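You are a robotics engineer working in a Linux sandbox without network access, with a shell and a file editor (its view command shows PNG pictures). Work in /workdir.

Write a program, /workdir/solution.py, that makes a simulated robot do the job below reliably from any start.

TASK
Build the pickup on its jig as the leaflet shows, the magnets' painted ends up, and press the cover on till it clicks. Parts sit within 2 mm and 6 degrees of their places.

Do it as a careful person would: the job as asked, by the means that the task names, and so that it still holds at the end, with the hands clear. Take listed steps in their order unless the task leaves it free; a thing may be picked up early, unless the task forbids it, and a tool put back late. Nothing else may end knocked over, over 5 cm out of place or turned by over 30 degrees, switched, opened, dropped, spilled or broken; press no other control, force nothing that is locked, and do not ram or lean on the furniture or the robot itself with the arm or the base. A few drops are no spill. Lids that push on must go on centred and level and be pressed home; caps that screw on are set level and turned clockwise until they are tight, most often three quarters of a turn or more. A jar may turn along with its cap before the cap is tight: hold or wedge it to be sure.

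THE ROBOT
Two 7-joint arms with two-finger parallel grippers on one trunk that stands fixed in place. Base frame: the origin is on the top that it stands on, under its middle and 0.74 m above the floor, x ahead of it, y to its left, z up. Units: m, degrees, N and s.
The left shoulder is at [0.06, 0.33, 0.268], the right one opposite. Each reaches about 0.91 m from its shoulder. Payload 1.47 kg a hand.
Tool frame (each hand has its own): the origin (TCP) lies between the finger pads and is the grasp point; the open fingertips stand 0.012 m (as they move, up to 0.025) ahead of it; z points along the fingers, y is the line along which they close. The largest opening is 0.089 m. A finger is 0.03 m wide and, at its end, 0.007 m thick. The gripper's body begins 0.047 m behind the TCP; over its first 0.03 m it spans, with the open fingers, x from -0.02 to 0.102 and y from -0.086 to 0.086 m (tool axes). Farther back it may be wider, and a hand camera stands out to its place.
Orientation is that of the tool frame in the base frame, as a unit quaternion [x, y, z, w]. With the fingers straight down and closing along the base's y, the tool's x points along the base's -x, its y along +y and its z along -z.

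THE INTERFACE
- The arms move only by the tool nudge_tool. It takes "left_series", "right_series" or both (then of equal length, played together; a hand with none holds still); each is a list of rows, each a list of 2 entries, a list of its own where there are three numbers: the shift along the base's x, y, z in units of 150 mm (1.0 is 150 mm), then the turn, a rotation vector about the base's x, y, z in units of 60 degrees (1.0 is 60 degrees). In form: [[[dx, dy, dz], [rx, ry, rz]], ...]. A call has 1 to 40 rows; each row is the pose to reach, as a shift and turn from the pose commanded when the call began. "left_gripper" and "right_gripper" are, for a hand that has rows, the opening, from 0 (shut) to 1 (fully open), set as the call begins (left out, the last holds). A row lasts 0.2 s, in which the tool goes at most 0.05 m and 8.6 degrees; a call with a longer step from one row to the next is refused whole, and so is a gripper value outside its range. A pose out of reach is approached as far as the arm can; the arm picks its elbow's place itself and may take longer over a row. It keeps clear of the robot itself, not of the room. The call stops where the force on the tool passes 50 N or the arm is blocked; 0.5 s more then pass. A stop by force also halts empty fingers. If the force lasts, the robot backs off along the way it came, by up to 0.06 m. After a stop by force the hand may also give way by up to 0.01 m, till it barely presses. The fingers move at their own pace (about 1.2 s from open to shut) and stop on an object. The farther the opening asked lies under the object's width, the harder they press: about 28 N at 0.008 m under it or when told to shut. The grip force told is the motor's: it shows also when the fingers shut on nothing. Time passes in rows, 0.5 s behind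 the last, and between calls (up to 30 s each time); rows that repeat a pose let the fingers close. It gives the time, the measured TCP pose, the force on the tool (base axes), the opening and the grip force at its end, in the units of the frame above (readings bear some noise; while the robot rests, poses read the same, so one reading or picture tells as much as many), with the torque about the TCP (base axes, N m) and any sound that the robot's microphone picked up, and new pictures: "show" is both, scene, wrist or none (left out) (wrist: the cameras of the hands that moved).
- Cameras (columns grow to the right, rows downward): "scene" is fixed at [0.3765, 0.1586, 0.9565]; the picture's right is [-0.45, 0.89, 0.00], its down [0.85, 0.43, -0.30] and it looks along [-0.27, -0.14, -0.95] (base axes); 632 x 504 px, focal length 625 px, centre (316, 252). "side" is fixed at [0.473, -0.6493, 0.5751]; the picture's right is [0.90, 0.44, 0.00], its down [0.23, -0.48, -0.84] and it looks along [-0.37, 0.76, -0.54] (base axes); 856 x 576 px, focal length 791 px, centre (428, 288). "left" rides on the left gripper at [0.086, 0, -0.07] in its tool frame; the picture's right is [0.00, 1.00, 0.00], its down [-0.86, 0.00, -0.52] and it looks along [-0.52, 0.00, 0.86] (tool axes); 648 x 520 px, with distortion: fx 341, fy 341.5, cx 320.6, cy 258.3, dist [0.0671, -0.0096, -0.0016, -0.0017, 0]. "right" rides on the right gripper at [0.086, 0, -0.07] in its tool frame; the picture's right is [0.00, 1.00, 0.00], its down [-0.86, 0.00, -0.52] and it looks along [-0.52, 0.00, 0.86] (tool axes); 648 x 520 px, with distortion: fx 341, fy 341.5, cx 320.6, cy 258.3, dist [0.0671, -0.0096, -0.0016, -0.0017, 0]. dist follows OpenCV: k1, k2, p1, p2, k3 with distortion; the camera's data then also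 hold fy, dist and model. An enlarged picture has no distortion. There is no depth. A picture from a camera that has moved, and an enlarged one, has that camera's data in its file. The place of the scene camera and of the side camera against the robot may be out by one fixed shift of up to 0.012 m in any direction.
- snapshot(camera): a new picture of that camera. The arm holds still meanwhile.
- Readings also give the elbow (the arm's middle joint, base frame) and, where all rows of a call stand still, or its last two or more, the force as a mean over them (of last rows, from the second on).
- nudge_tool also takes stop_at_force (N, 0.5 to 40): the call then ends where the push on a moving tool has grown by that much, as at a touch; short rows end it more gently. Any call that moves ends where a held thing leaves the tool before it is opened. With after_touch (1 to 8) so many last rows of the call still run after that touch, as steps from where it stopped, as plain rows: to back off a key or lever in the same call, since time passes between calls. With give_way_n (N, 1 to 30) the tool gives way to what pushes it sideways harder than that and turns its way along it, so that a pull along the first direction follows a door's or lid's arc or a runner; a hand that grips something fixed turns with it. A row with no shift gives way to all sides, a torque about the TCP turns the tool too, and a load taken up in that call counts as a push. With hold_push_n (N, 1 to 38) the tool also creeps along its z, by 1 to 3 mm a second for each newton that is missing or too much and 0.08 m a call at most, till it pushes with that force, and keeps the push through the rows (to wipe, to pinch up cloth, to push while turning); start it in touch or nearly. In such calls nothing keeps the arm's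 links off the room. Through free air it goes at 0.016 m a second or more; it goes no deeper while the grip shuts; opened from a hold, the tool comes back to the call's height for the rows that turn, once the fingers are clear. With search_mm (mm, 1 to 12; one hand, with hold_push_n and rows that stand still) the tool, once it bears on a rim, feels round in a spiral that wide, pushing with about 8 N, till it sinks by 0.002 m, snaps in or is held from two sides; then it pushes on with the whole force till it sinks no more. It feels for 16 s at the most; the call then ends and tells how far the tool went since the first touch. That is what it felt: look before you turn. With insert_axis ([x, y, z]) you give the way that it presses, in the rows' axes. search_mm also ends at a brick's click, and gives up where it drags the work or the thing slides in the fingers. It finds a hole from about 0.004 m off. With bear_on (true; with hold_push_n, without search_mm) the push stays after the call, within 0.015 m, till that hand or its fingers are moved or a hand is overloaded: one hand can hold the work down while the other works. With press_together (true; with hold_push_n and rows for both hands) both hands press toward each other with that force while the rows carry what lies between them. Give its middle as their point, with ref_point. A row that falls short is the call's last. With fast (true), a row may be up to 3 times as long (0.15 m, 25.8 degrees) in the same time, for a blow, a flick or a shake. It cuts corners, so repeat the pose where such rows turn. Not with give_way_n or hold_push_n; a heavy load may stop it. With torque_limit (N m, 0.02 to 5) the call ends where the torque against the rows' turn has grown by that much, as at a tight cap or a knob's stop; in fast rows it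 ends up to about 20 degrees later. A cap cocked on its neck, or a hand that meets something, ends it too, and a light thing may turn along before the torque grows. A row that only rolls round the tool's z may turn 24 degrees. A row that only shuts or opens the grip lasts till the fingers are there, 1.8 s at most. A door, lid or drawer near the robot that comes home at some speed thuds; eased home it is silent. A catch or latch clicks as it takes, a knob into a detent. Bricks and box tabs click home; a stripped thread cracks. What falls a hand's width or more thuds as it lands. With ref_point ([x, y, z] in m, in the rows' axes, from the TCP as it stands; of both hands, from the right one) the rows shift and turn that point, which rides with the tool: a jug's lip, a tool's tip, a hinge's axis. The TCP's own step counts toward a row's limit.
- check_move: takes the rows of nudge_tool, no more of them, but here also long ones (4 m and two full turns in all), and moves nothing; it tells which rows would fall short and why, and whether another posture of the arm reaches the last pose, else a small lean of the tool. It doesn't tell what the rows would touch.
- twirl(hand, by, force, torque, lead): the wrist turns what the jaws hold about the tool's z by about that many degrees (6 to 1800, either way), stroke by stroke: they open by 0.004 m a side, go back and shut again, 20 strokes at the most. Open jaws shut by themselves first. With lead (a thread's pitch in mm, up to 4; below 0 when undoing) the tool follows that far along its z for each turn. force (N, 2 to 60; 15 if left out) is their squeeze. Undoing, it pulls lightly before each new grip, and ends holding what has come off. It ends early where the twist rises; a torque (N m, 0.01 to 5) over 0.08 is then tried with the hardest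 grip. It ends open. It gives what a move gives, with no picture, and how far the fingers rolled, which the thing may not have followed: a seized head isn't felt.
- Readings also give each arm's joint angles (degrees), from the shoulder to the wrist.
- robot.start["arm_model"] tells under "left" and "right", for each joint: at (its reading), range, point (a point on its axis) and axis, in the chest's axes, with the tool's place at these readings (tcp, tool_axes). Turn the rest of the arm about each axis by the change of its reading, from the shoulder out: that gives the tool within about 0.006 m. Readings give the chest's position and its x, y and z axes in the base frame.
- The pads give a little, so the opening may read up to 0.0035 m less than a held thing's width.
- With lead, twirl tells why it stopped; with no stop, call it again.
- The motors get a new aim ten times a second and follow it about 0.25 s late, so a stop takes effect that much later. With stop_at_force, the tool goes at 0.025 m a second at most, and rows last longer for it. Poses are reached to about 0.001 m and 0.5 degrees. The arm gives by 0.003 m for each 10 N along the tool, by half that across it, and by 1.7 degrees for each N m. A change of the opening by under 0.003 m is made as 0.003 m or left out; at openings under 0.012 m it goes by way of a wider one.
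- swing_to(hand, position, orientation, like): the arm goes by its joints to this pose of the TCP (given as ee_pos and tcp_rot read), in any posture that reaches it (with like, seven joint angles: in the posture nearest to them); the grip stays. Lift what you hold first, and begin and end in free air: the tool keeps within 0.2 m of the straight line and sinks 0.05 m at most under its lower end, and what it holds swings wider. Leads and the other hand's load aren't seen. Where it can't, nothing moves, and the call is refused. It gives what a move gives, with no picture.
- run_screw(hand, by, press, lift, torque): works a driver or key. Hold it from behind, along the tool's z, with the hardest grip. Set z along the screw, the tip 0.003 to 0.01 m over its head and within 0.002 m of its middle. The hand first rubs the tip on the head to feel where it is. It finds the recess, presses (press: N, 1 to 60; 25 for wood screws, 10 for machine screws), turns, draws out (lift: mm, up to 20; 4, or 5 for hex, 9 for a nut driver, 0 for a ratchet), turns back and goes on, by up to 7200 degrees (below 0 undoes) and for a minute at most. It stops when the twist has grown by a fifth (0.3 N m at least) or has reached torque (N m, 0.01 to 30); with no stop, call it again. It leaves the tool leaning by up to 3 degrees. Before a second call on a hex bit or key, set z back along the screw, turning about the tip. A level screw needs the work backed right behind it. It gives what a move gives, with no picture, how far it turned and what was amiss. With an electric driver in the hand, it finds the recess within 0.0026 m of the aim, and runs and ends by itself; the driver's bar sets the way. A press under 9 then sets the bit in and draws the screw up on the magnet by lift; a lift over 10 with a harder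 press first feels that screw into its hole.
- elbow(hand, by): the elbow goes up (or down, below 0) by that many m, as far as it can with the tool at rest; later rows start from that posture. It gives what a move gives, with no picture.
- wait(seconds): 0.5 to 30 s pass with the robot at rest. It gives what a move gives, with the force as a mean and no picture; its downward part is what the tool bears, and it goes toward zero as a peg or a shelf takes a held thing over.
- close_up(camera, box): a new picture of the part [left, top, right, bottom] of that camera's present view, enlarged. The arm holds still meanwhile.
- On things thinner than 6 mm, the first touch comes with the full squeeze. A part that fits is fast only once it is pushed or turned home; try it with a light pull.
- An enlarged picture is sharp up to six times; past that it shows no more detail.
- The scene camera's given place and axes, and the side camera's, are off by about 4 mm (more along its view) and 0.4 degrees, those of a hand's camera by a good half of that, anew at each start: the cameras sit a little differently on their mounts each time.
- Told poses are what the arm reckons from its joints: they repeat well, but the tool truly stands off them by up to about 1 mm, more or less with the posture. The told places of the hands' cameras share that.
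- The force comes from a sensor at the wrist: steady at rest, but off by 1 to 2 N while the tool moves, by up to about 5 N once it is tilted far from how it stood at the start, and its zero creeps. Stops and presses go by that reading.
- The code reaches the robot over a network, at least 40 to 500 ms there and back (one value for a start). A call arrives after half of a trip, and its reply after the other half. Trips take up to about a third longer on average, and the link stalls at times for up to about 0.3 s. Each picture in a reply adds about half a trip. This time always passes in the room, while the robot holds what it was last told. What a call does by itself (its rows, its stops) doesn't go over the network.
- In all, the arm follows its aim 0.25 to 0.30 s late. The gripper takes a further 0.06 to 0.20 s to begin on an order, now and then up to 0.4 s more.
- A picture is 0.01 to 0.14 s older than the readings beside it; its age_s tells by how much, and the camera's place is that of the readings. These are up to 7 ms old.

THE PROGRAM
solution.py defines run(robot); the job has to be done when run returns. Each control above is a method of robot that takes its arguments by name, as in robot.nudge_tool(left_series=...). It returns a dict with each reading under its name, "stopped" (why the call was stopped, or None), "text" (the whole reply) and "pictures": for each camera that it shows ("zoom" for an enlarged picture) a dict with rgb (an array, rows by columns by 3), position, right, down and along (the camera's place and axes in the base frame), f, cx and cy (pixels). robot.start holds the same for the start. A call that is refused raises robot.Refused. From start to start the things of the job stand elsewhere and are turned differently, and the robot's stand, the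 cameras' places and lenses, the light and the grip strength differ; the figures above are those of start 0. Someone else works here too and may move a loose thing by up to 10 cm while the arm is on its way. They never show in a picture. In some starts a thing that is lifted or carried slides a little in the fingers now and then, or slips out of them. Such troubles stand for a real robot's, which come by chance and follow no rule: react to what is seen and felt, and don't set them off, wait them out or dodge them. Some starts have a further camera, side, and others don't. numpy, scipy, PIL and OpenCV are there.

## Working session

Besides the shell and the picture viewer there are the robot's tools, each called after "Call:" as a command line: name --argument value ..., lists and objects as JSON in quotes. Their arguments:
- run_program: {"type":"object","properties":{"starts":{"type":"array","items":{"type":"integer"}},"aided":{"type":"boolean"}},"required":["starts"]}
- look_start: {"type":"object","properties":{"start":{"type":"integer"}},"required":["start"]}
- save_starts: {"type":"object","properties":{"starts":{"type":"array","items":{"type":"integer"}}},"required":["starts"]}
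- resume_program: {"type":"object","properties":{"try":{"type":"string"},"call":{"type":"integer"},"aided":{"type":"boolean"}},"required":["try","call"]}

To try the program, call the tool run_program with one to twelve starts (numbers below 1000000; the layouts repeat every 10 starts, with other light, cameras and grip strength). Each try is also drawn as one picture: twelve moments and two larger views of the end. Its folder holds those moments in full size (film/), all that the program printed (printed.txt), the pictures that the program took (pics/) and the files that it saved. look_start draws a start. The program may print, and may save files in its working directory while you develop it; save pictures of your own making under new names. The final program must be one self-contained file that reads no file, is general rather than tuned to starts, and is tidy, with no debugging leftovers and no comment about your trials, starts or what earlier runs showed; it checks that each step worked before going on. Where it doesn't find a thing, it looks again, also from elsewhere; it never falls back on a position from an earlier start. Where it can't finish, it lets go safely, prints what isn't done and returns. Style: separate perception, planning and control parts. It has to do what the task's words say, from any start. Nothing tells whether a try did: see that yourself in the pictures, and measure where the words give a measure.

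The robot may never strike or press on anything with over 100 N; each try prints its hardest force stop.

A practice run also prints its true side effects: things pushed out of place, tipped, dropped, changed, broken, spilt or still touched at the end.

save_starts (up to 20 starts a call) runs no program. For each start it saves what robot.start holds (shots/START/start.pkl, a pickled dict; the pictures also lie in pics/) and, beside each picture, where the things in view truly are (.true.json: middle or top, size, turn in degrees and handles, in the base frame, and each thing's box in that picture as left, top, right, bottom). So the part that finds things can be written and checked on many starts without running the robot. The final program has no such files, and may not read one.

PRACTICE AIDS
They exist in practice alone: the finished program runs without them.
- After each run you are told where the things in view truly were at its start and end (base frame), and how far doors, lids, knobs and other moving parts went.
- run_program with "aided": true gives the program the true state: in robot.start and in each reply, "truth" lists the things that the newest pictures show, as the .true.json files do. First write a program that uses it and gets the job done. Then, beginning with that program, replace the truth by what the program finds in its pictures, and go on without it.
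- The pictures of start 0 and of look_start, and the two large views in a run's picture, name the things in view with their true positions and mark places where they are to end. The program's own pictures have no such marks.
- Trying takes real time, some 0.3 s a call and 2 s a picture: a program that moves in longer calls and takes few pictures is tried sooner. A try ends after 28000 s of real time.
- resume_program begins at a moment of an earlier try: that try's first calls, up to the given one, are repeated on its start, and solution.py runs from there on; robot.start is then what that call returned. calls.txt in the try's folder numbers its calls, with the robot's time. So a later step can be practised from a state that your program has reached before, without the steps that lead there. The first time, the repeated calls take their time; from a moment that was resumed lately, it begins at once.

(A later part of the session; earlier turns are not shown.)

```bash
cd /workdir && cat src/c_see.py src/c_see2.py
```

```text
# ======================================================================================
# Perception: pictures, and finding a shape in them
# ======================================================================================

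def camera_pose(picture):
    axes = np.column_stack([picture["right"], picture["down"], picture["along"]])
    return rigid(1000 * np.array(picture["position"]), Rotation.from_matrix(axes).as_matrix())


class View:
    """An undistorted picture, the pose of its camera and the solids that block its sight."""

    def __init__(self, picture, pose, blinds=()):
        self.pose, self.eye, self.blinds = pose, pose[:3, 3], list(blinds)
        self.focal, self.centre = picture["f"], np.array([picture["cx"], picture["cy"]]) - 0.5
        self.image = cv2.GaussianBlur(np.log(picture["rgb"].astype(np.float32) + 12), (0, 0), 0.8)
        self.size = np.array(self.image.shape[1::-1])

    def project(self, points):
        p = (points - self.eye) @ self.pose[:3, :3]
        return self.centre + self.focal * p[..., :2] / np.maximum(p[..., 2:], 1.0)

    def scale(self, point):
        """Pixels to a millimetre at a point."""
        return self.focal / max((point - self.eye) @ self.pose[:3, 2], 1.0)

    def at_height(self, points, z):
        """Where the lines of sight through the points reach a height."""
        rays = points - self.eye
        return self.eye + rays * (z - self.eye[2]) / rays[..., 2:]

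    def footprint(self, z):
        """Where the picture's corners fall on a level plane, or a far point for those that don't."""
        rays = unit(np.c_[rectangle(*self.size, *(self.size / 2 - self.centre)),
                          np.full(4, self.focal)]) @ self.pose[:3, :3].T
        return self.eye + rays * (z - self.eye[2]) / np.minimum(rays[:, 2:], -0.2)

    def aim(self, z):
        return self.at_height(carried(self.pose, np.r_[self.size / 2 - self.centre, self.focal]), z)

    def colours(self, pixels, blur=0.0):
        image = cv2.GaussianBlur(self.image, (0, 0), blur) if blur > 0.5 else self.image
        return cv2.remap(image, pixels.astype(np.float32), None, cv2.INTER_LINEAR, borderMode=cv2.BORDER_REPLICATE)

    def frames(self, points):
        pixels = self.project(points)
        return np.all((pixels > 3) & (pixels < self.size - 4), -1)

    def shows(self, points, solids=()):
        seen = self.frames(points)
        for solid in self.blinds:
            seen &= ~solid.hides(points, self.eye, 0.2)
        for solid in solids:
            seen &= ~solid.hides(points, self.eye)
        return seen


def facing_edges(edges, eye, solids=()):
    """The edge samples that show from a point, with tangents that have the thing on their left."""
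    left, right = ((edges[:, k] * (eye - edges[:, 0])).sum(1) > 0 for k in (2, 3))
    edges = edges.copy()
    edges[right, 1] *= -1
    edges = edges[left != right]
    for solid in solids:
        edges = edges[~solid.hides(edges[:, 0], eye)]
    return edges


def find_edges(view, edges, reach):
    """Looks across each edge sample, so many pixels either way, for the likeliest step in colour.

    Gives the pixels found, the directions searched, how far each step can be trusted, and whether its tone is right.
    """
    pixels = view.project(edges[:, 0])
    along = unit(view.project(edges[:, 0] + 0.1 * edges[:, 1]) - pixels)
    inward = along[:, ::-1] * [1, -1]
    steps = np.arange(-np.ceil(reach) - 2, np.ceil(reach) + 2.5)
    lines = pixels[:, None] + steps[:, None] * inward[:, None]
    profile = np.mean([view.colours(lines + k * along[:, None]) for k in (-1.5, 0, 1.5)], 0)
    change = profile[:, 2:] - profile[:, :-2]
    plain, toned = np.linalg.norm(change, axis=2), np.einsum("nsc,ntc->nst", change, edges[:, 4:]).max(2)
    toned = np.where(edges[:, 4].any(1)[:, None], toned, 0.7 * plain)
    strength = np.maximum(toned, 0) + 0.3 * plain
    before, peak, after = strength[:, :-2], strength[:, 1:-1], strength[:, 2:]
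    merit = np.sqrt(peak) * ((peak >= before) & (peak >= after)) * np.exp(-0.7 * (steps[2:-2] / reach) ** 2)
    best = np.arange(len(edges)), merit.argmax(1)
    fraction = 0.5 * (before - after)[best] / np.minimum((before - 2 * peak + after)[best], -1e-6)
    offsets = steps[2:-2][best[1]] + np.clip(fraction, -0.5, 0.5)
    trust = np.clip(peak[best] / 0.04 - 0.5, 0, 1) * (merit[best] > 0)
    return pixels + offsets[:, None] * inward, inward, trust, toned[:, 1:-1][best] > 0


class Match:
    """A thing's edges paired with the steps in colour that the views show within some millimetres of them."""

    def __init__(self, thing, views, reach, others=()):
        edges, self.pairs, trust, in_tone, facing = thing.edges, [], [[]], [[]], 0
        for view in views:
            shown = facing_edges(edges, view.eye, thing.blinds)
            facing += len(shown)
            shown = shown[view.shows(shown[:, 0], others)]
            if len(shown):
                scale = view.scale(thing.middle)
                pixels, inward, trusted, toned = find_edges(view, shown, max(2.0, reach * scale))
                self.pairs.append((view, carried(inverse(thing.pose), shown[:, 0]), pixels, inward / (1 + scale / 4)))
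                trust.append(trusted)
                in_tone.append(toned)
        self.trust, self.in_tone = np.concatenate(trust), np.concatenate(in_tone)
        self.sight = len(self.trust) / max(facing, 1)

    def misses(self, pose):
        """How far each edge is off at a pose, in units of a pixel and a quarter of a millimetre."""
        return np.concatenate([[]] + [((view.project(carried(pose, points)) - pixels) * inward).sum(1)
                                      for view, points, pixels, inward in self.pairs])

    def support(self, pose, tolerance=0.6):
        borne_out = self.trust * (0.4 + 0.6 * self.in_tone) * (np.abs(self.misses(pose)) < tolerance)
        return float(borne_out.sum() / max(len(borne_out), 1) * min(self.sight / 0.25, 1))


def fit(thing, views, spread, reach=2.0, others=(), pivot=0.0):
    """The thing, moved so that its edges lie on those in the views.

    spread: how far it may be from where it is believed to be, along and about its own axes, which meet at the height pivot.
    """
    def pose(change):
        return thing.pose @ rigid(UP * pivot) @ twist(change) @ rigid(-UP * pivot)

    change, prior = np.zeros(6), np.diag(np.asarray(spread, float) ** -2.0)
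    for stage in (reach, 0.6 * reach, 0.3 * reach + 0.2, 0.5, 0.4):
        match = Match(Thing(thing.shape, pose(change)), views, stage, others)
        for _ in range(3):
            miss = match.misses(pose(change))
            slopes = np.column_stack([match.misses(pose(change + 0.01 * e)) - miss for e in np.eye(6)]) / 0.01
            weights = match.trust / (1 + (miss / (0.8 * stage)) ** 2) * 80 / max(len(miss), 80) / 0.3 ** 2
            change -= np.linalg.solve(slopes.T * weights @ slopes + prior, slopes.T * weights @ miss + prior @ change)
    return Thing(thing.shape, pose(change), match.support(pose(change)), match.sight)


class Plan:
    """What a view shows of a level plane, as a picture in the base frame's x and y."""

    def __init__(self, view, z, cell, around=None, radius=400.0):
        around, corners = view.aim(z) if around is None else around, view.footprint(z)[:, :2]
        low = np.maximum(corners.min(0), around[:2] - radius)
        high = np.maximum(np.minimum(corners.max(0), around[:2] + radius), low + 8 * cell)
        x, y = np.meshgrid(*[np.arange(a, b, cell) for a, b in zip(low, high)])
        self.cell, self.points = cell, np.dstack([x, y, np.full(x.shape, float(z))])
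        self.image = view.colours(view.project(self.points), 0.35 * cell * view.scale(view.aim(z)))
        self.seen = view.frames(self.points).astype(np.uint8)

    def slopes(self, tone):
        """The directions in which a tone rises, each as long as the rise is plain, up to one."""
        level = self.image @ tone.astype(np.float32)
        rise = np.dstack([cv2.Sobel(level, -1, 1, 0), cv2.Sobel(level, -1, 0, 1)]) / 4
        rise *= cv2.erode(self.seen, np.ones((3, 3)))[..., None]
        return rise / np.sqrt((rise ** 2).sum(2, keepdims=True) + 0.08 ** 2)


def peaks(score, apart, count):
    """Indices of the highest values that lie some cells apart, best first."""
    tops = np.argwhere(score >= cv2.dilate(score, np.ones((2 * int(apart) + 1,) * 2)))
    return [tuple(top) for top in tops[np.argsort(-score[tuple(tops.T)])[:count]]]


def matches(outlines, tone, plan):
    """How well each of some outlines, given as rows of (point, tangent), fits the steps of a tone all over a plan view."""
    half = int(max(np.linalg.norm(outline[:, 0, :2], axis=1).max() for outline in outlines) / plan.cell) + 2
    slopes = cv2.copyMakeBorder(plan.slopes(tone), half, half, half, half, cv2.BORDER_CONSTANT)
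    slopes = cv2.GaussianBlur(slopes, (0, 0), 0.7)
    scores = []
    for outline in outlines:
        columns, rows = np.round(outline[:, 0, :2] / plan.cell).astype(int).T + half
        template = np.zeros((2 * half + 1, 2 * half + 1, 2), np.float32)
        np.add.at(template, (rows, columns), np.cross(UP, outline[:, 1])[:, :2] / len(outline))
        scores.append(cv2.matchTemplate(slopes, template, cv2.TM_CCORR))
    return np.array(scores)


def guesses(shape, tone, plan, yaws, count):
    """The level poses at which a shape's plainest edges best match the steps of a tone in a plan view."""
    edges = shape.edges[np.abs(shape.edges[:, 0, 2] - shape.level) < 2.5]
    scores = matches([moved_edges(edges, flat(0, 0, 0, yaw)) for yaw in yaws], tone, plan)
    return [flat(*(plan.points[top] - UP * shape.level), yaws[scores.argmax(0)[top]])
            for top in peaks(scores.max(0), 5 / plan.cell, count)]


def tumbled(thing, tone, view, rolls, rises, count):
    """The poses near a level part's in which it best matches a view if it is propped up, and rolled by one of some angles."""
    shape, middle = thing.shape, thing.middle
    plan, poses, outlines = Plan(view, middle[2], 1.2, middle, 62), [], []
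    for roll, rise, end, yaw in itertools.product(rolls, rises, (1, -1), (-4, 0, 4)):
        ends = middle + np.outer((-42, 42), end * level_direction(heading(thing.pose[:3, 0]) + yaw))
        along = unit(view.at_height(ends[1], middle[2] + rise) - view.at_height(ends[0], middle[2] - rise))
        R = axes_from(np.cross(along, np.cross(UP, along)), along) @ spin("x", roll)
        part = Thing(shape, rigid(middle - R @ UP * shape.height / 2, R))
        edges = facing_edges(part.edges, view.eye, part.blinds)
        signs = np.trunc(1.01 * edges[:, 4:] @ tone).sum(1, keepdims=True)
        points, onward = (view.at_height(edges[:, 0] + way * signs * edges[:, 1], middle[2]) for way in (0, 0.1))
        poses.append(part.pose)
        outlines.append(np.stack([points - middle, unit(onward - points)], 1))
    scores = matches(outlines, tone, plan).reshape(len(poses),
                                                   -1) * (np.linalg.norm(plan.points - middle, axis=2) < 16).ravel()
    return [shifted(poses[i], plan.points.reshape(-1, 3)[scores[i].argmax()] - middle)
            for i in np.argsort(-scores.max(1))[:count]]


# ======================================================================================
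# Perception: finding the things of the job
# ======================================================================================

FIXTURES, PARTS = (JIG, RACK, BOARD), (PLATE, BOBBIN, COVER)
LEVEL, LOOSE = (5, 5, 2, 0.15, 0.15, 3), (4, 4, 5, 10, 5, 4)
PROPPED = (-40, -20, 0, 20, 40)  # turns about its length in which a part may rest on an edge of something
STANDING, LEANING, LYING = (2, 2, 0.01, 0.01, 0.01, 0.01), (0.5, 0.5, 0.01, 4, 4, 0.01), (0.01, 2, 2, 1, 0.01, 0.01)
RARITY = {STANDING: 0.0, LEANING: 0.08, LYING: 0.14}
CAP_TONES = {RED_MAGNET: np.array([1, -1.5, 0.5]), BLUE_MAGNET: np.array([-1, 0, 1])}


def best_of(things):
    return max(things, key=lambda thing: thing.merit, default=None)


def solids_of(things):
    return [solid for thing in things for solid in thing.solids]


def true_mount(view, tool, opening):
    """The camera's pose on its hand, from how it sees the fingers; None if they are not plain to see."""
    shape = finger_shape(opening)
    fingers = best_of(fit(Thing(shape, tool @ rigid(shift)), [view], (3, 3, 4, 0.25, 0.25, 0.25), 2.5)
                      for shift in itertools.product((0, -3.5, 3.5), repeat=3))
    return inverse(fingers.pose) @ view.pose if fingers.support > 0.8 else None


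def find_fixture(shape, view, yaw=None):
    """A large thing that stands level on the table, turned anyhow or to about a yaw."""
    yaws = np.arange(0, 180, 3.0) if yaw is None else yaw + np.arange(-42, 43, 1.5)
    poses = guesses(shape, shape.tone, Plan(view, shape.level, 2.5), yaws, 3)
    poses += [pose @ flat(0, 0, 0, 180) for pose in poses if shape is JIG and yaw is None]
    return best_of(fit(Thing(shape, pose), [view], LEVEL, 4.0) for pose in poses)


def find_leaflet(view, jig_pose):
    """The leaflet, which stands behind the jig and faces about the same way."""
    yaws = heading(jig_pose[:3, 0]) + np.arange(-42, 43, 1.5)
    poses = guesses(LEAFLET, LEAFLET.tone, Plan(view, LEAFLET.level, 2.5), yaws, 60)
    behind = [pose for pose in poses if carried(inverse(jig_pose), pose[:3, 3])[1] > 120]
    return best_of(fit(Thing(LEAFLET, pose), [view], LEVEL, 4.0) for pose in behind[:6])


def find_part(shape, view, floor=10.0):
    """The plate, the bobbin or the cover, lying level, propped up or on its side."""
    plan, yaws = Plan(view, floor + shape.level, 1.6), np.arange(0, 360 / len(shape.turns), 5.0)
    poses = [pose for tone in np.atleast_2d(shape.tone) for pose in guesses(shape, tone, plan, yaws, 3)]
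    poses += [pose @ rigid((0, -8, 0), spin("z", 180)) for pose in poses if len(shape.turns) == 1]
    best = best_of(fit(Thing(shape, pose), [view], LOOSE, 3.0) for pose in poses)
    if best.support > 0.85:
        return best
    poses = [pose for tone in np.atleast_2d(shape.tone) if best.support > 0.3
             for pose in tumbled(best, tone, view, PROPPED, (-18, -8, 0, 8, 18), 8)]
    for roll, edges in shape.toppled.items():
        tone = edges[0, 4]
        bar = replace(shape, edges=rim(rectangle(66, 20 if roll == 180 else 13), shape.level, tone, 2))
        poses += [pose for place in [best.pose] + guesses(bar, tone, plan, yaws[:36], 3)
                  for pose in tumbled(Thing(shape, place), tone, view, [roll], (-8, 0, 8), 2)]
    other = best_of([best] + [fit(Thing(shape, pose), [view], LOOSE, 2.0) for pose in poses])
    return best_of([other, fit(other, [view], LOOSE, 2.0)])


def refit(thing, view, others=(), height=None):
    """A thing that is known to within a few millimetres, as a new view shows it; level if its height is given."""
    pose, spread = thing.pose, LOOSE
    if height is not None:
        pose, spread = flat(*pose[:2, 3], height, heading(pose[:3, 0])), LEVEL
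    best = fit(Thing(thing.shape, pose), [view], spread, 3.0, others)
    for shifts in ([(x, y, 0) for x in (-4, 0, 4) for y in (-3.5, 3.5)], [(x, 0, 0) for x in (-7, -3.5, 3.5, 7)]):
        best = best_of([best] + [fit(Thing(thing.shape, pose @ rigid(shift)), [view], spread, 3.0, others)
                                 for shift in shifts])
        pose = pose @ rigid((0, carried(inverse(pose), best.pose[:3, 3])[1], 0))
    return best


def cap_spots(shape, view):
    """Points on the lines of sight along which a dot of a magnet's paint stands out from all round it."""
    plan = Plan(view, shape.level, 0.8)
    paint = cv2.GaussianBlur(plan.image @ CAP_TONES[shape].astype(np.float32), (0, 0), 1.0 / plan.cell)
    span = np.arange(-10, 11) * plan.cell
    ring = np.abs(np.hypot(span[:, None], span) - 6.3) < 0.6 * plan.cell
    contrast = (paint - cv2.dilate(paint, ring.astype(np.uint8))) * cv2.erode(plan.seen, np.ones((11, 11)))
    return [plan.points[(np.linalg.norm(plan.points - plan.points[top], axis=2) < 6) & (paint > paint[top]
                                                                                        - contrast[top] / 2)].mean(0)
            for top in peaks(contrast, 6 / plan.cell, 12) if contrast[top] > 0.36]


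def floor_under(point, ground):
    """The height at which a thing would rest there, on the table or on one of some level things."""
    return max([solid.top for solid in solids_of(ground) if solid.distance((*point[:2], solid.top - 0.8)) < 0],
               default=0.0)


def slid(pose, point, eye, height):
    """A pose, moved along the line of sight till a point that rides with it is at a height.

    A picture tells a thing's direction much better than its distance.
    """
    return shifted(pose, (point - eye) * (height - point[2]) / (point - eye)[2])


def grounded(thing, view, ground):
    """A fixture set on the table, or a part lifted out of what it lies on."""
    floor = 0.0 if thing.shape in FIXTURES else min(floor_under(corner, ground) for corner in thing.corners)
    lift = floor - (thing.pose[2, 3] if thing.shape in FIXTURES else thing.corners[:, 2].min())
    if lift < 0 and thing.shape not in FIXTURES:
        return thing
    return replace(thing, pose=slid(thing.pose, thing.cap, view.eye, thing.cap[2] + lift))


def settled(part, views, ground):
    """A part that has fallen over, set to rest on what is under it, unless the views show it to be propped up."""
    shape, level = part.shape, flat(0, 0, 0, heading(part.pose[:3, 0]))
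    rest = level @ rigid(R=spin("x", part.roll))
    upright, resting = np.abs(rest[2, :3]) > 0.6, part
    for reach in (2.5, 1.2):
        resting = Thing(shape, rigid(resting.middle - rest[:3, 2] * shape.height / 2, rest[:3, :3]))
        lift = floor_under(resting.middle, ground) - resting.corners[:, 2].min()
        resting.pose = slid(resting.pose, resting.middle, views[0].eye, resting.middle[2] + lift)
        resting = fit(resting, views, np.r_[np.where(upright, 0.01, 3), np.where(upright, 3, 0.01)], reach)
        rest = resting.pose
    return resting if resting.support > part.support - 0.08 else part


def gleam(magnet, view):
    """How plainly, from 0 to 1, a view shows the streak of light that runs along a magnet's bare steel."""
    points = carried(magnet.pose, np.outer(np.arange(1.5, magnet.shape.height - 5), UP))
    across = unit(np.cross(magnet.pose[:3, 2], view.eye - magnet.middle))
    profile = view.colours(view.project(points[:, None] + np.outer(np.linspace(-3.6, 3.6, 25), across))).mean(2)
    ridge = profile[:, 7:-7] - np.maximum(profile[:, :-14], profile[:, 14:])
    return float(np.tanh(ridge / 0.3).mean(0).max())


def sightings_of(point, rays):
    """How many of some lines of sight, each an eye and a spot, pass through a point."""
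    misses = [np.linalg.norm(np.cross(point - eye, unit(spot - eye))) / (1.5 + 0.004 * np.linalg.norm(spot - eye))
              for eye, spot in rays]
    return np.exp(-np.square(misses)).sum()


def magnet_guesses(shape, view, spot, ground):
    """Yields (pose, spread) for the ways a magnet could stand, lie or lean in the rack with its cap on a line of sight."""
    nearest = min(ground, key=lambda thing: thing.solids[0].distance(spot), default=None)
    along = (1, 0, 0) if nearest is None else nearest.pose[:3, 0]
    holes = [carried(rack.pose, (x, 0, RACK_FLOOR)) for rack in ground if rack.shape is RACK for x in RACK_HOLES]
    for floor in {0.0} | {solid.top
                          for solid in solids_of(ground) if solid.distance(view.at_height(spot, solid.top)) < 40}:
        foot = view.at_height(spot, floor + shape.level) - shape.level * UP
        if floor_under(foot, ground) == floor and all(np.linalg.norm(foot - bottom) > 10 for bottom in holes):
            yield rigid(foot, axes_from(UP, along)), STANDING
        cap = view.at_height(spot, floor + POLE_RADIUS)
        lying = max((Thing(shape, rigid(cap - shape.level * axis, axes_from(axis, -UP)))
                     for axis in spin("z", range(0, 360, 2))[..., 0]),
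                    key=lambda magnet: gleam(magnet, view))
        if floor_under(lying.middle, ground) == floor:
            yield lying.pose, LYING
    for bottom in holes:
        cap, pivot = view.at_height(spot, RACK_FLOOR + shape.level), bottom + 4 * UP
        if np.linalg.norm((cap - bottom)[:2]) < 2:
            yield rigid(cap - shape.level * UP, axes_from(UP, along)), STANDING
        if angle_between(cap - pivot, UP) < 22:
            yield rigid(pivot - 4 * unit(cap - pivot), axes_from(cap - pivot, along)), LEANING


def find_magnet(shape, spot, views, ground, rays=()):
    """The magnet whose cap the first view shows at a spot; all views and earlier lines of sight tell how it stands."""
    others = [solid for solid in solids_of(ground) if solid.distance(spot) < 40]

    def promise(guess):
        match = Match(Thing(shape, guess[0]), views, 0.8, others)
        return (match.support(guess[0]) + match.support(guess[0], 1.3)) / 2

    def likelihood(guess):
        magnet = Thing(shape, guess[0])
        length = np.linalg.norm(np.cross(magnet.pose[:3, 2], unit(views[0].eye - magnet.middle)))
        streak = length * (gleam(magnet, views[0]) - 0.2)
        return promise(guess) - RARITY[guess[1]] + 0.5 * streak + 0.2 * sightings_of(magnet.cap, rays)

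    fitted = [(fit(Thing(shape, pose), views, spread, 1.3, others).pose, spread)
              for pose, spread in magnet_guesses(shape, views[0], spot, ground)
              if not any(solid.hides(Thing(shape, pose).cap[None], views[0].eye, -3.0)[0] for solid in others)]
    best = max(fitted, key=likelihood, default=None)
    return best and replace(fit(Thing(shape, best[0]), views[:1], best[1], 0.6, others), support=promise(best))


def find_held(shape, tool, grip, view):
    """A part between the fingers, which may have slid or turned in the plane of their pads."""
    spread, pivot = (3, 0.5, 2, 2, 3, 0.7), shape.height - 4
    slips = [(0, 0, 0), (0, -3, 0), (0, -6, 0), (0, 0, -10), (0, 0, 10), (3, 0, 0), (-3, 0, 0)]
    if shape in MAGNETS:
        # It is too small to show its distance or its tilt towards the camera, so it is taken to slide along its axis.
        grip = rigid(grip[:3, 3], axes_from(grip[:3, 2], np.cross((0, 1, 0), grip[:3, 2])))
        spread, slips = (0.01, 0.3, 3, 0.3, 0.5, 0.01), slips[:3]
    starts = [tool @ grip @ rigid((x, 0, z + pivot), spin("y", turn)) @ rigid(-UP * pivot) for x, z, turn in slips]
    found = [fit(Thing(shape, pose), [view], spread, 1.6, pivot=pivot) for pose in starts]
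    return max(found, key=lambda part: part.support + 0.1 * (part is found[0]))
```

```bash
cd /workdir && cat src/c_see3.py; sed -n 40,60p src/d_arm.py; cat src/f_control.py
```

```text
# ======================================================================================
# Perception: what is known to be on the table
# ======================================================================================

class Bench:
    """The things that stand or lie about, and the steps that are built on the jig."""

    def __init__(self):
        self.things, self.built = [], []
        self.rays = {shape: [] for shape in MAGNETS}  # the latest lines of sight to dots of each paint

    def all(self, *shapes):
        return [thing for thing in self.things if thing.shape in shapes]

    def one(self, shape):
        return best_of(self.all(shape))

    def knows(self, *shapes):
        return all(any(thing.support > 0 for thing in self.all(shape)) for shape in shapes)

    def swap(self, old, new):
        self.things = [thing for thing in self.things if thing not in old] + new

    def seated(self, step):
        return Thing(step.shape, self.one(JIG).pose @ step.seat)

    def assembly(self):
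        return [self.seated(step) for step in self.built] if self.all(JIG) else []

    def clear_lift(self, step):
        """The lift above its seat at which a part is well clear of the assembly."""
        return max(thing.corners[:, 2].max() for thing in self.all(JIG) + self.assembly()) + 7 - step.seat[2, 3]

    def solids(self, *without):
        return solids_of(thing for thing in self.things + self.assembly() if thing not in without)

    def ground(self):
        """The things on which a loose part may rest."""
        return self.all(*FIXTURES) + [part for part in self.assembly() if part.shape not in MAGNETS]

    def solids_near(self, thing):
        return [solid for solid in self.solids(thing) if solid.distance(thing.middle) < 80]

    def wanted(self):
        """The shapes of the parts that are still to be built, one for each."""
        return [step.shape for step in STEPS if step not in self.built]

    def locate(self, shape, view):
        """Looks all over a view for a fixture or a larger part. The jig keeps its front once that is known."""
        if shape in PARTS:
            return self.at_rest(find_part(shape, view), [view])
        return find_fixture(shape, view, heading(self.one(JIG).pose[:3, 0]) if shape is JIG and self.built else None)

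    def at_rest(self, thing, views):
        return settled(thing, views, self.ground()) if thing.roll else thing

    def is_real(self, thing, view):
        """Whether a thing shows well in a view, is no picture on the leaflet, and is near the work if it has fallen over."""
        printed = any(solid.hides(view.at_height(thing.middle, 0)[None], view.eye)[0]
                      for solid in solids_of(self.all(LEAFLET)))
        near = not thing.lies or (thing.roll
                                  and any(solid.distance(thing.middle) < 220 for solid in solids_of(self.ground())))
        return thing.support > thing.shape.proof and thing.merit > 0.58 and near and not printed

    def search(self, shapes, view):
        """Looks for the fixtures, or for those of the larger parts that are still to be built."""
        for shape in shapes:
            found = self.locate(shape, view) if shape in FIXTURES or shape in self.wanted() else None
            if found and self.is_real(found, view):
                self.swap(self.all(shape),
                          [max(self.all(shape) + [found], key=lambda thing: thing.merit - 0.1 * thing.lies)])

    def review(self, view):
        """Brings the things that a view shows up to date."""
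        for thing in self.all(*FIXTURES) + self.all(*PARTS):
            if view.frames(thing.corners).mean() > 0.3:
                found = refit(thing, view, self.solids_near(thing), 0.0 if thing.shape in FIXTURES else None)
                found = self.at_rest(found, [view])
                if found.support < thing.shape.proof + 0.05 or not self.is_real(found, view):
                    found = best_of([found, self.locate(thing.shape, view)])
                if self.is_real(found, view):
                    self.swap([thing], [grounded(found, view, self.ground())])
        sought = MAGNETS if self.wanted() != [COVER] else ()
        found = [magnet for shape in sought
                 for magnet in self.magnets(shape, self.spots(shape, view), [view]) if magnet.support > 0.3]
        stale = [magnet for magnet in self.all(*MAGNETS) if self.should_show(magnet, view)
                 or any(np.linalg.norm(magnet.cap - new.cap) < 10 for new in found if new.shape is magnet.shape)]
        self.swap(stale, found)

    def spots(self, shape, view):
        """The dots of a magnet's paint in a view, but for those that are printed or belong to the pickup."""
        blinds = solids_of(self.all(LEAFLET) + [part for part in self.assembly() if part.shape in MAGNETS])
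        return [spot for spot in cap_spots(shape, view)
                if not any(solid.hides(view.at_height(spot, 0)[None], view.eye, 3.0)[0] for solid in blinds)]

    def magnets(self, shape, spots, views):
        found = [find_magnet(shape, spot, views, self.ground(), self.rays[shape]) for spot in spots]
        self.rays[shape] = (self.rays[shape] + [(views[0].eye, spot) for spot in spots])[-14:]
        return list(filter(None, found))

    def should_show(self, magnet, view):
        around = magnet.cap + np.c_[circle(12, corners=8), np.zeros(8)]
        return view.shows(around, self.solids_near(magnet)).all()

    def measure(self, thing, views):
        """A thing as a close view and some wider ones show it; None if they don't."""
        if thing.shape in MAGNETS:
            spots = [spot for spot in self.spots(thing.shape, views[0])
                     if np.linalg.norm(views[0].at_height(spot, thing.cap[2]) - thing.cap) < 8]
            found = best_of(self.magnets(thing.shape, spots, views))
        else:
            found = self.at_rest(fit(thing, views, LOOSE, 2.0), views)
            if found.tilt < 3.5:
                level = Thing(thing.shape, flat(*found.pose[:3, 3], heading(found.pose[:3, 0])))
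                found = grounded(fit(level, views, (1, 1, 1, 0.01, 0.01, 1), 1.0), views[0], self.ground())
            if Match(found, views[:1], 0.6).support(found.pose) < 0.25:
                return None
        return found if found and found.support > 0.45 else None

    def candidates(self, step):
        """The things that may serve for a step. One that was left on the jig goes first, as it is in the way."""
        things, base = self.all(step.shape), self.one(JIG).solids[0]
        return [thing for thing in things if base.distance((*thing.middle[:2], 0)) <= 0] or things

    def beside(self, step):
        """The other larger parts that lie right by those that may serve for a step."""
        solids = solids_of(self.candidates(step))
        return [part for part in self.all(*PARTS) if part.shape is not step.shape
                and any(solid.distance(part.edges[:, 0]).min() < 14 for solid in solids)]

    def room_for(self, step, fixed):
        """The rack and a free shift that takes it away from a step's part right beside it, or (None, None)."""
        for rack, part in itertools.product(self.all(RACK), self.candidates(step)):
            beside = [thing for thing in self.things if rack.solids[0].distance((*thing.middle[:2], 0)) > 0]
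            shift = -32 * np.sign(carried(inverse(rack.pose), part.middle)[1]) * rack.pose[:3, 1]
            moved = rack.solids[0].placed(rigid(shift))
            if (part in beside and rack.solids[0].distance(part.corners).min() < 20
                    and all(moved.distance(thing.corners).min() > 20 for thing in beside)
                    and all(moved.distance(solid.corners).min() > 5 for solid in fixed)):
                return rack, shift
        return None, None

    def nearest(self, shape, point, within):
        near = [thing for thing in self.all(shape) if np.linalg.norm(thing.middle - point) < within]
        return min(near, key=lambda thing: np.linalg.norm(thing.middle - point), default=None)

    def sight_assembly(self, view, held, surely):
        """The jig's pose as a near view shows it, with that view's own errors; None if the jig is not there.

        held: the next part, unless it is set in; surely: whether the jig is known well enough to be only trimmed.
        """
        jig, others = self.one(JIG), held.solids if held else []
        whole = Thing(assembly_shape(len(self.built), 0 if held else 1), jig.pose)
        found = fit(whole, [view], (1.5, 1.5, 1.5, 0.1, 0.1, 0.5), 1.5, others)
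        if found.sight > 0.15 and (found.support < 0.6 or not surely):
            found = max(found, refit(whole, view, others, 0.0),
                        key=lambda thing: thing.support + 0.03 * (thing is found))
        if found.sight > 0.15 and found.support < 0.55:
            anew = refit(replace(whole, pose=find_fixture(JIG, view, heading(jig.pose[:3, 0])).pose), view, others, 0.0)
            found = max(found, anew, key=lambda thing: thing.support + 0.1 * (thing is found))
        if found.support < 0.4:
            self.swap([jig], [replace(jig, support=jig.support * (found.sight < 0.3))])
            return jig.pose if self.knows(JIG) else None
        pose = self.by_bobbin(found.pose, view, others) if self.wanted()[0] in MAGNETS else found.pose
        top = carried(pose, UP * PIN_TOP)
        x, y, _ = view.at_height(top, PIN_TOP)
        self.swap([jig], [Thing(JIG, flat(x, y, 0, heading(pose[:3, 0])), found.support, found.sight)])
        return pose

    def by_bobbin(self, jig_pose, view, others):
        """The jig's pose, trimmed to suit the bobbin, which has some play on its pins."""
        magnets = solids_of(Thing(step.shape, jig_pose @ step.seat) for step in self.built if step.shape in MAGNETS)
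        bobbin = fit(Thing(BOBBIN, jig_pose @ STEPS[1].seat), [view], (0.5, 0.5, 0.5, 0.1, 0.1, 0.5),
                     1.0, others + magnets)
        return bobbin.pose @ inverse(STEPS[1].seat) if bobbin.support > 0.6 else jig_pose

    def lift_of(self, step, view, jig_pose):
        """How far a part stands above its seat; None if the view doesn't show it there."""
        seat = jig_pose @ step.seat
        others = solids_of(Thing(built.shape, jig_pose @ built.seat) for built in self.built
                           if step.shape is not COVER or built.shape in MAGNETS)
        found = max((fit(Thing(step.shape, raised(seat, lift)), [view], (0.3, 0.3, 3, 2, 2, 0.5), 1.2, others)
                     for lift in np.arange(0, step.caught + 2, 2.0)),
                    key=lambda part: part.support - 0.01 * abs(gap(seat, part.pose)[2]))
        return float(gap(seat, found.pose)[2]) if found.support > 0.5 else None
    UPPER = np.array([52.5, 0.0, 293.0])
    FORE = np.array([-77.5, 0.0, 342.5])
    WRIST_TO_TCP = np.array([-76.0, 0.0, 246.8])
    FLIP = np.diag([-1.0, -1.0, 1.0])
    LINKS = ((0, (0, 0, -240), (0, 0, -20), 46), (1, (0, -5, 0), (0, 30, 0), 51),
             (2, (0, 78, 0), (0, 74, 107), 49), (2, (0, 45, 122), (0, 0, 132), 47), (2, (0, 0, 160), (0, 0, 200), 45),
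             (3, (15, 0, 230), (52, 0, 293), 47), (4, (0, -72, 0), (-70, -72, 95), 46),
             (4, (-77, -40, 110), (-77, 0, 100), 45), (4, (-77, 0, 130), (-77, 0, 190), 43),
             (5, (0, -20, -130), (0, -58, -90), 38), (5, (0, -60, -60), (0, -50, 0), 40),
             (6, (0, 25, 0), (-76, 0, 0), 44), (6, (-76, 0, 25), (-76, 0, 80), 41))
    COLUMN = np.array([(16, 0, 64, 47), (-23, -6, 67, 54), (-9, 2, 127, 42), (11, -4, 139, 43),
                       (-4, 3, 188, 50), (0, 0, 250, 53)])

    def __init__(self, start, hand):
        model = start["arm_model"][hand]
        chest = np.array(start["chest axes"]).T
        self.shoulder = 1000 * (chest @ model["point"][0] + start["chest position"])
        self.side = float(np.sign(model["axis"][0][2]))
        self.signs = np.array([self.side, 1.0] * 3 + [self.side])
        self.limits = np.array(model["range"])
        strings = [(link, beads(a, b, r) * [1, self.side, 1, 1]) for link, a, b, r in self.LINKS]


# ======================================================================================
# Control: the arms and their cameras
# ======================================================================================

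def series(hand, rows):
    """Rows of shifts and rotation vectors as the robot takes them."""
    return {hand + "_series": (np.array(rows) / np.repeat([150, 60], 3)).reshape(-1, 2, 3).tolist()}


class Hands:
    """The two arms, driven by poses. Keeps the latest readings and the poses last commanded."""

    FULL_OPENING = 88.9

    def __init__(self, robot):
        self.robot, self.readings = robot, dict(robot.start)
        self.aims = {hand: self.tool(hand) for hand in HANDS}
        self.clicks = 0

    def call(self, control, **arguments):
        try:
            reply = getattr(self.robot, control)(**arguments)
        except self.robot.Refused as refusal:
            raise Refusal(f"the robot refused a move: {refusal}") from refusal
        self.readings.update(reply)
        self.clicks += any(line.startswith("heard") and ("snap" in line or "click" in line)
                           for line in reply["text"].splitlines())
        return reply

    def tool(self, hand):
        R = Rotation.from_quat(self.readings[hand + "_tcp_rot"]).as_matrix()
        return rigid(1000 * np.array(self.readings[hand + "_ee_pos"]), R)

    def posture(self, hand):
        return np.array(self.readings[hand + "_joint angles"], float)

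    def postures(self):
        return {hand: self.posture(hand) for hand in HANDS}

    def opening(self, hand):
        return 1000 * self.readings[hand + "_grip_width"]

    def rows(self, hand, poses, step):
        """The rows that lead straight from pose to pose in steps of some millimetres at most."""
        rows = [np.zeros(6)]
        for start, pose in zip([self.aims[hand], *poses], poses):
            way = gap(start, pose)
            count = int(np.ceil(max(np.linalg.norm(way[:3]) / step, np.linalg.norm(way[3:]) / 6.5, 1)))
            rows += list(np.linspace(rows[-1], gap(self.aims[hand], pose), min(count, 40) + 1)[1:])
        return rows[1:]

    def nudge(self, hand, pose, step, opening=None, via=(), **feel):
        """Plays the rows of a move to a pose; feel holds nudge_tool's arguments for touching and pushing."""
        arguments = series(hand, self.rows(hand, [*via, pose], step))
        if opening is not None:
            arguments[hand + "_gripper"] = min(opening / self.FULL_OPENING, 1.0)
        reply = self.call("nudge_tool", **arguments, **feel)
        arrived = not reply["stopped"] and np.linalg.norm(gap(pose, self.tool(hand))[:3]) < 3
        self.aims[hand] = pose if arrived else self.tool(hand)
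        return reply

    def move(self, hand, pose, opening=None, step=25.0):
        """Moves straight through free air."""
        for _ in range(2):
            reply = self.nudge(hand, pose, step, opening)
            if reply["stopped"]:
                raise Trouble(reply["stopped"])
            if self.aims[hand] is pose:
                return
        raise Trouble(f"the {hand} hand fell short of its pose")

    def can_follow(self, hand, way):
        """Whether the robot finds all of a way in reach."""
        rows = [gap(self.aims[hand], pose) for pose in way[::-(len(way) // 40 + 1)][::-1]]
        for before, row in zip(rows, rows[1:]):
            if np.linalg.norm(row[3:] - before[3:]) > 180:  # the turn goes on past a half turn
                row[3:] -= 360 * unit(row[3:])
        return "short" not in self.call("check_move", **series(hand, rows))["text"]

    def glide(self, hand, way):
        """Follows a way of closely spaced poses through free air."""
        for first in range(0, len(way), 26):
            *via, pose = way[first:first + 26]
            reply = self.nudge(hand, pose, 24.0, via=via)
            if self.aims[hand] is not pose:
                raise Trouble(reply["stopped"] or f"the {hand} hand fell short on its way")

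    def set_opening(self, hand, opening):
        self.nudge(hand, self.aims[hand], 1.0, opening)

    def feel_towards(self, hand, pose, force):
        """Moves slowly to a pose, or till the push has grown by a force."""
        start = self.aims[hand]
        reply = self.nudge(hand, pose, 2.0, stop_at_force=force)
        if "row's line" in (reply["stopped"] or ""):
            way = unit(gap(start, pose)[:3])
            self.aims[hand] = shifted(start, way * (gap(start, self.tool(hand))[:3] @ way))
        return reply

    def feel_for_hole(self, hand, force, width):
        """Presses down and feels round in a spiral till the held thing sinks in."""
        self.nudge(hand, self.aims[hand], 1.0, hold_push_n=force, search_mm=width, insert_axis=[0, 0, -1])
        self.aims[hand] = self.tool(hand)

    def sweep(self, hand, shift, force):
        """Moves slowly sideways while the fingertips bear lightly on what is under them."""
        self.nudge(hand, shifted(self.aims[hand], shift), 1.0, hold_push_n=force)
        self.aims[hand] = self.tool(hand)

    def line_up(self, hand, pose, shifts, point=np.eye(4)):
        """Nears a pose by way of some shifts from it, trimming off how far a point of the tool stays beside its way.

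        Gives the pose to command in order to reach the one wanted.
        """
        aim = pose @ point
        for shift in shifts:
            self.move(hand, shifted(aim, shift) @ inverse(point), step=12.0)
            error = gap(self.tool(hand) @ point, shifted(pose @ point, shift))
            error[:3] -= unit(shift) * (unit(shift) @ error[:3])
            trim = twist(0.7 * error)
            aim = rigid(aim[:3, 3] + trim[:3, 3], trim[:3, :3] @ aim[:3, :3])
        return aim @ inverse(point)

    def swing(self, hand, pose, posture):
        """Goes by the joints to a pose."""
        reply = self.call("swing_to", hand=hand, position=(pose[:3, 3] / 1000).tolist(), like=posture.tolist(),
                          orientation=Rotation.from_matrix(pose[:3, :3]).as_quat().tolist())
        self.aims[hand] = self.tool(hand) if reply["stopped"] else pose
        if reply["stopped"]:
            raise Trouble(reply["stopped"])


class Eyes:
    """The cameras on the hands."""

    def __init__(self, hands):
        self.hands = hands
        self.lenses = hands.robot.start["pictures"]
        self.mounts = {hand: inverse(hands.tool(hand)) @ camera_pose(self.lenses[hand]) for hand in HANDS}
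        self.trued = set()

    def box(self, hand, points):
        """The part of a hand camera's picture that frames some points."""
        lens = self.lenses[hand]
        size = np.array(lens["rgb"].shape[1::-1])
        p = carried(inverse(self.hands.tool(hand) @ self.mounts[hand]), points)
        pixels = np.clip([lens["cx"], lens["cy"]] + lens["f"] * p[:, :2] / np.maximum(p[:, 2:], 1), 0, size)
        half = size / 2 * max((np.ptp(pixels, axis=0) / size).max(), 1 / 6)
        middle = np.clip((pixels.min(0) + pixels.max(0)) / 2, half, size - half)
        return [int(round(v)) for v in np.r_[middle - half, middle + half]]

    def view(self, hand, points):
        """An enlarged view of some points."""
        picture = self.hands.call("close_up", camera=hand, box=self.box(hand, points))["pictures"]["zoom"]
        tool = self.hands.tool(hand)
        fingers = Thing(finger_shape(self.hands.opening(hand)), tool)
        return View(picture, tool @ self.mounts[hand], fingers.solids + TRUNK)

    def view_round(self, hand, centre, radius):
        return self.view(hand, centre + np.c_[circle(radius), np.zeros(16)])

    def true_up(self, hand):
        """Measures, once, how a camera sits on its empty hand."""
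        if hand not in self.trued:
            self.hands.set_opening(hand, 40)
            tool = self.hands.tool(hand)
            view = self.view(hand, carried(tool, [(18, -42, 28), (18, 42, 28), (-16, -42, -12), (-16, 42, -12)]))
            view.blinds = []
            mount = true_mount(view, tool, self.hands.opening(hand))
            if mount is not None:
                self.mounts[hand] = mount
                self.trued.add(hand)
```

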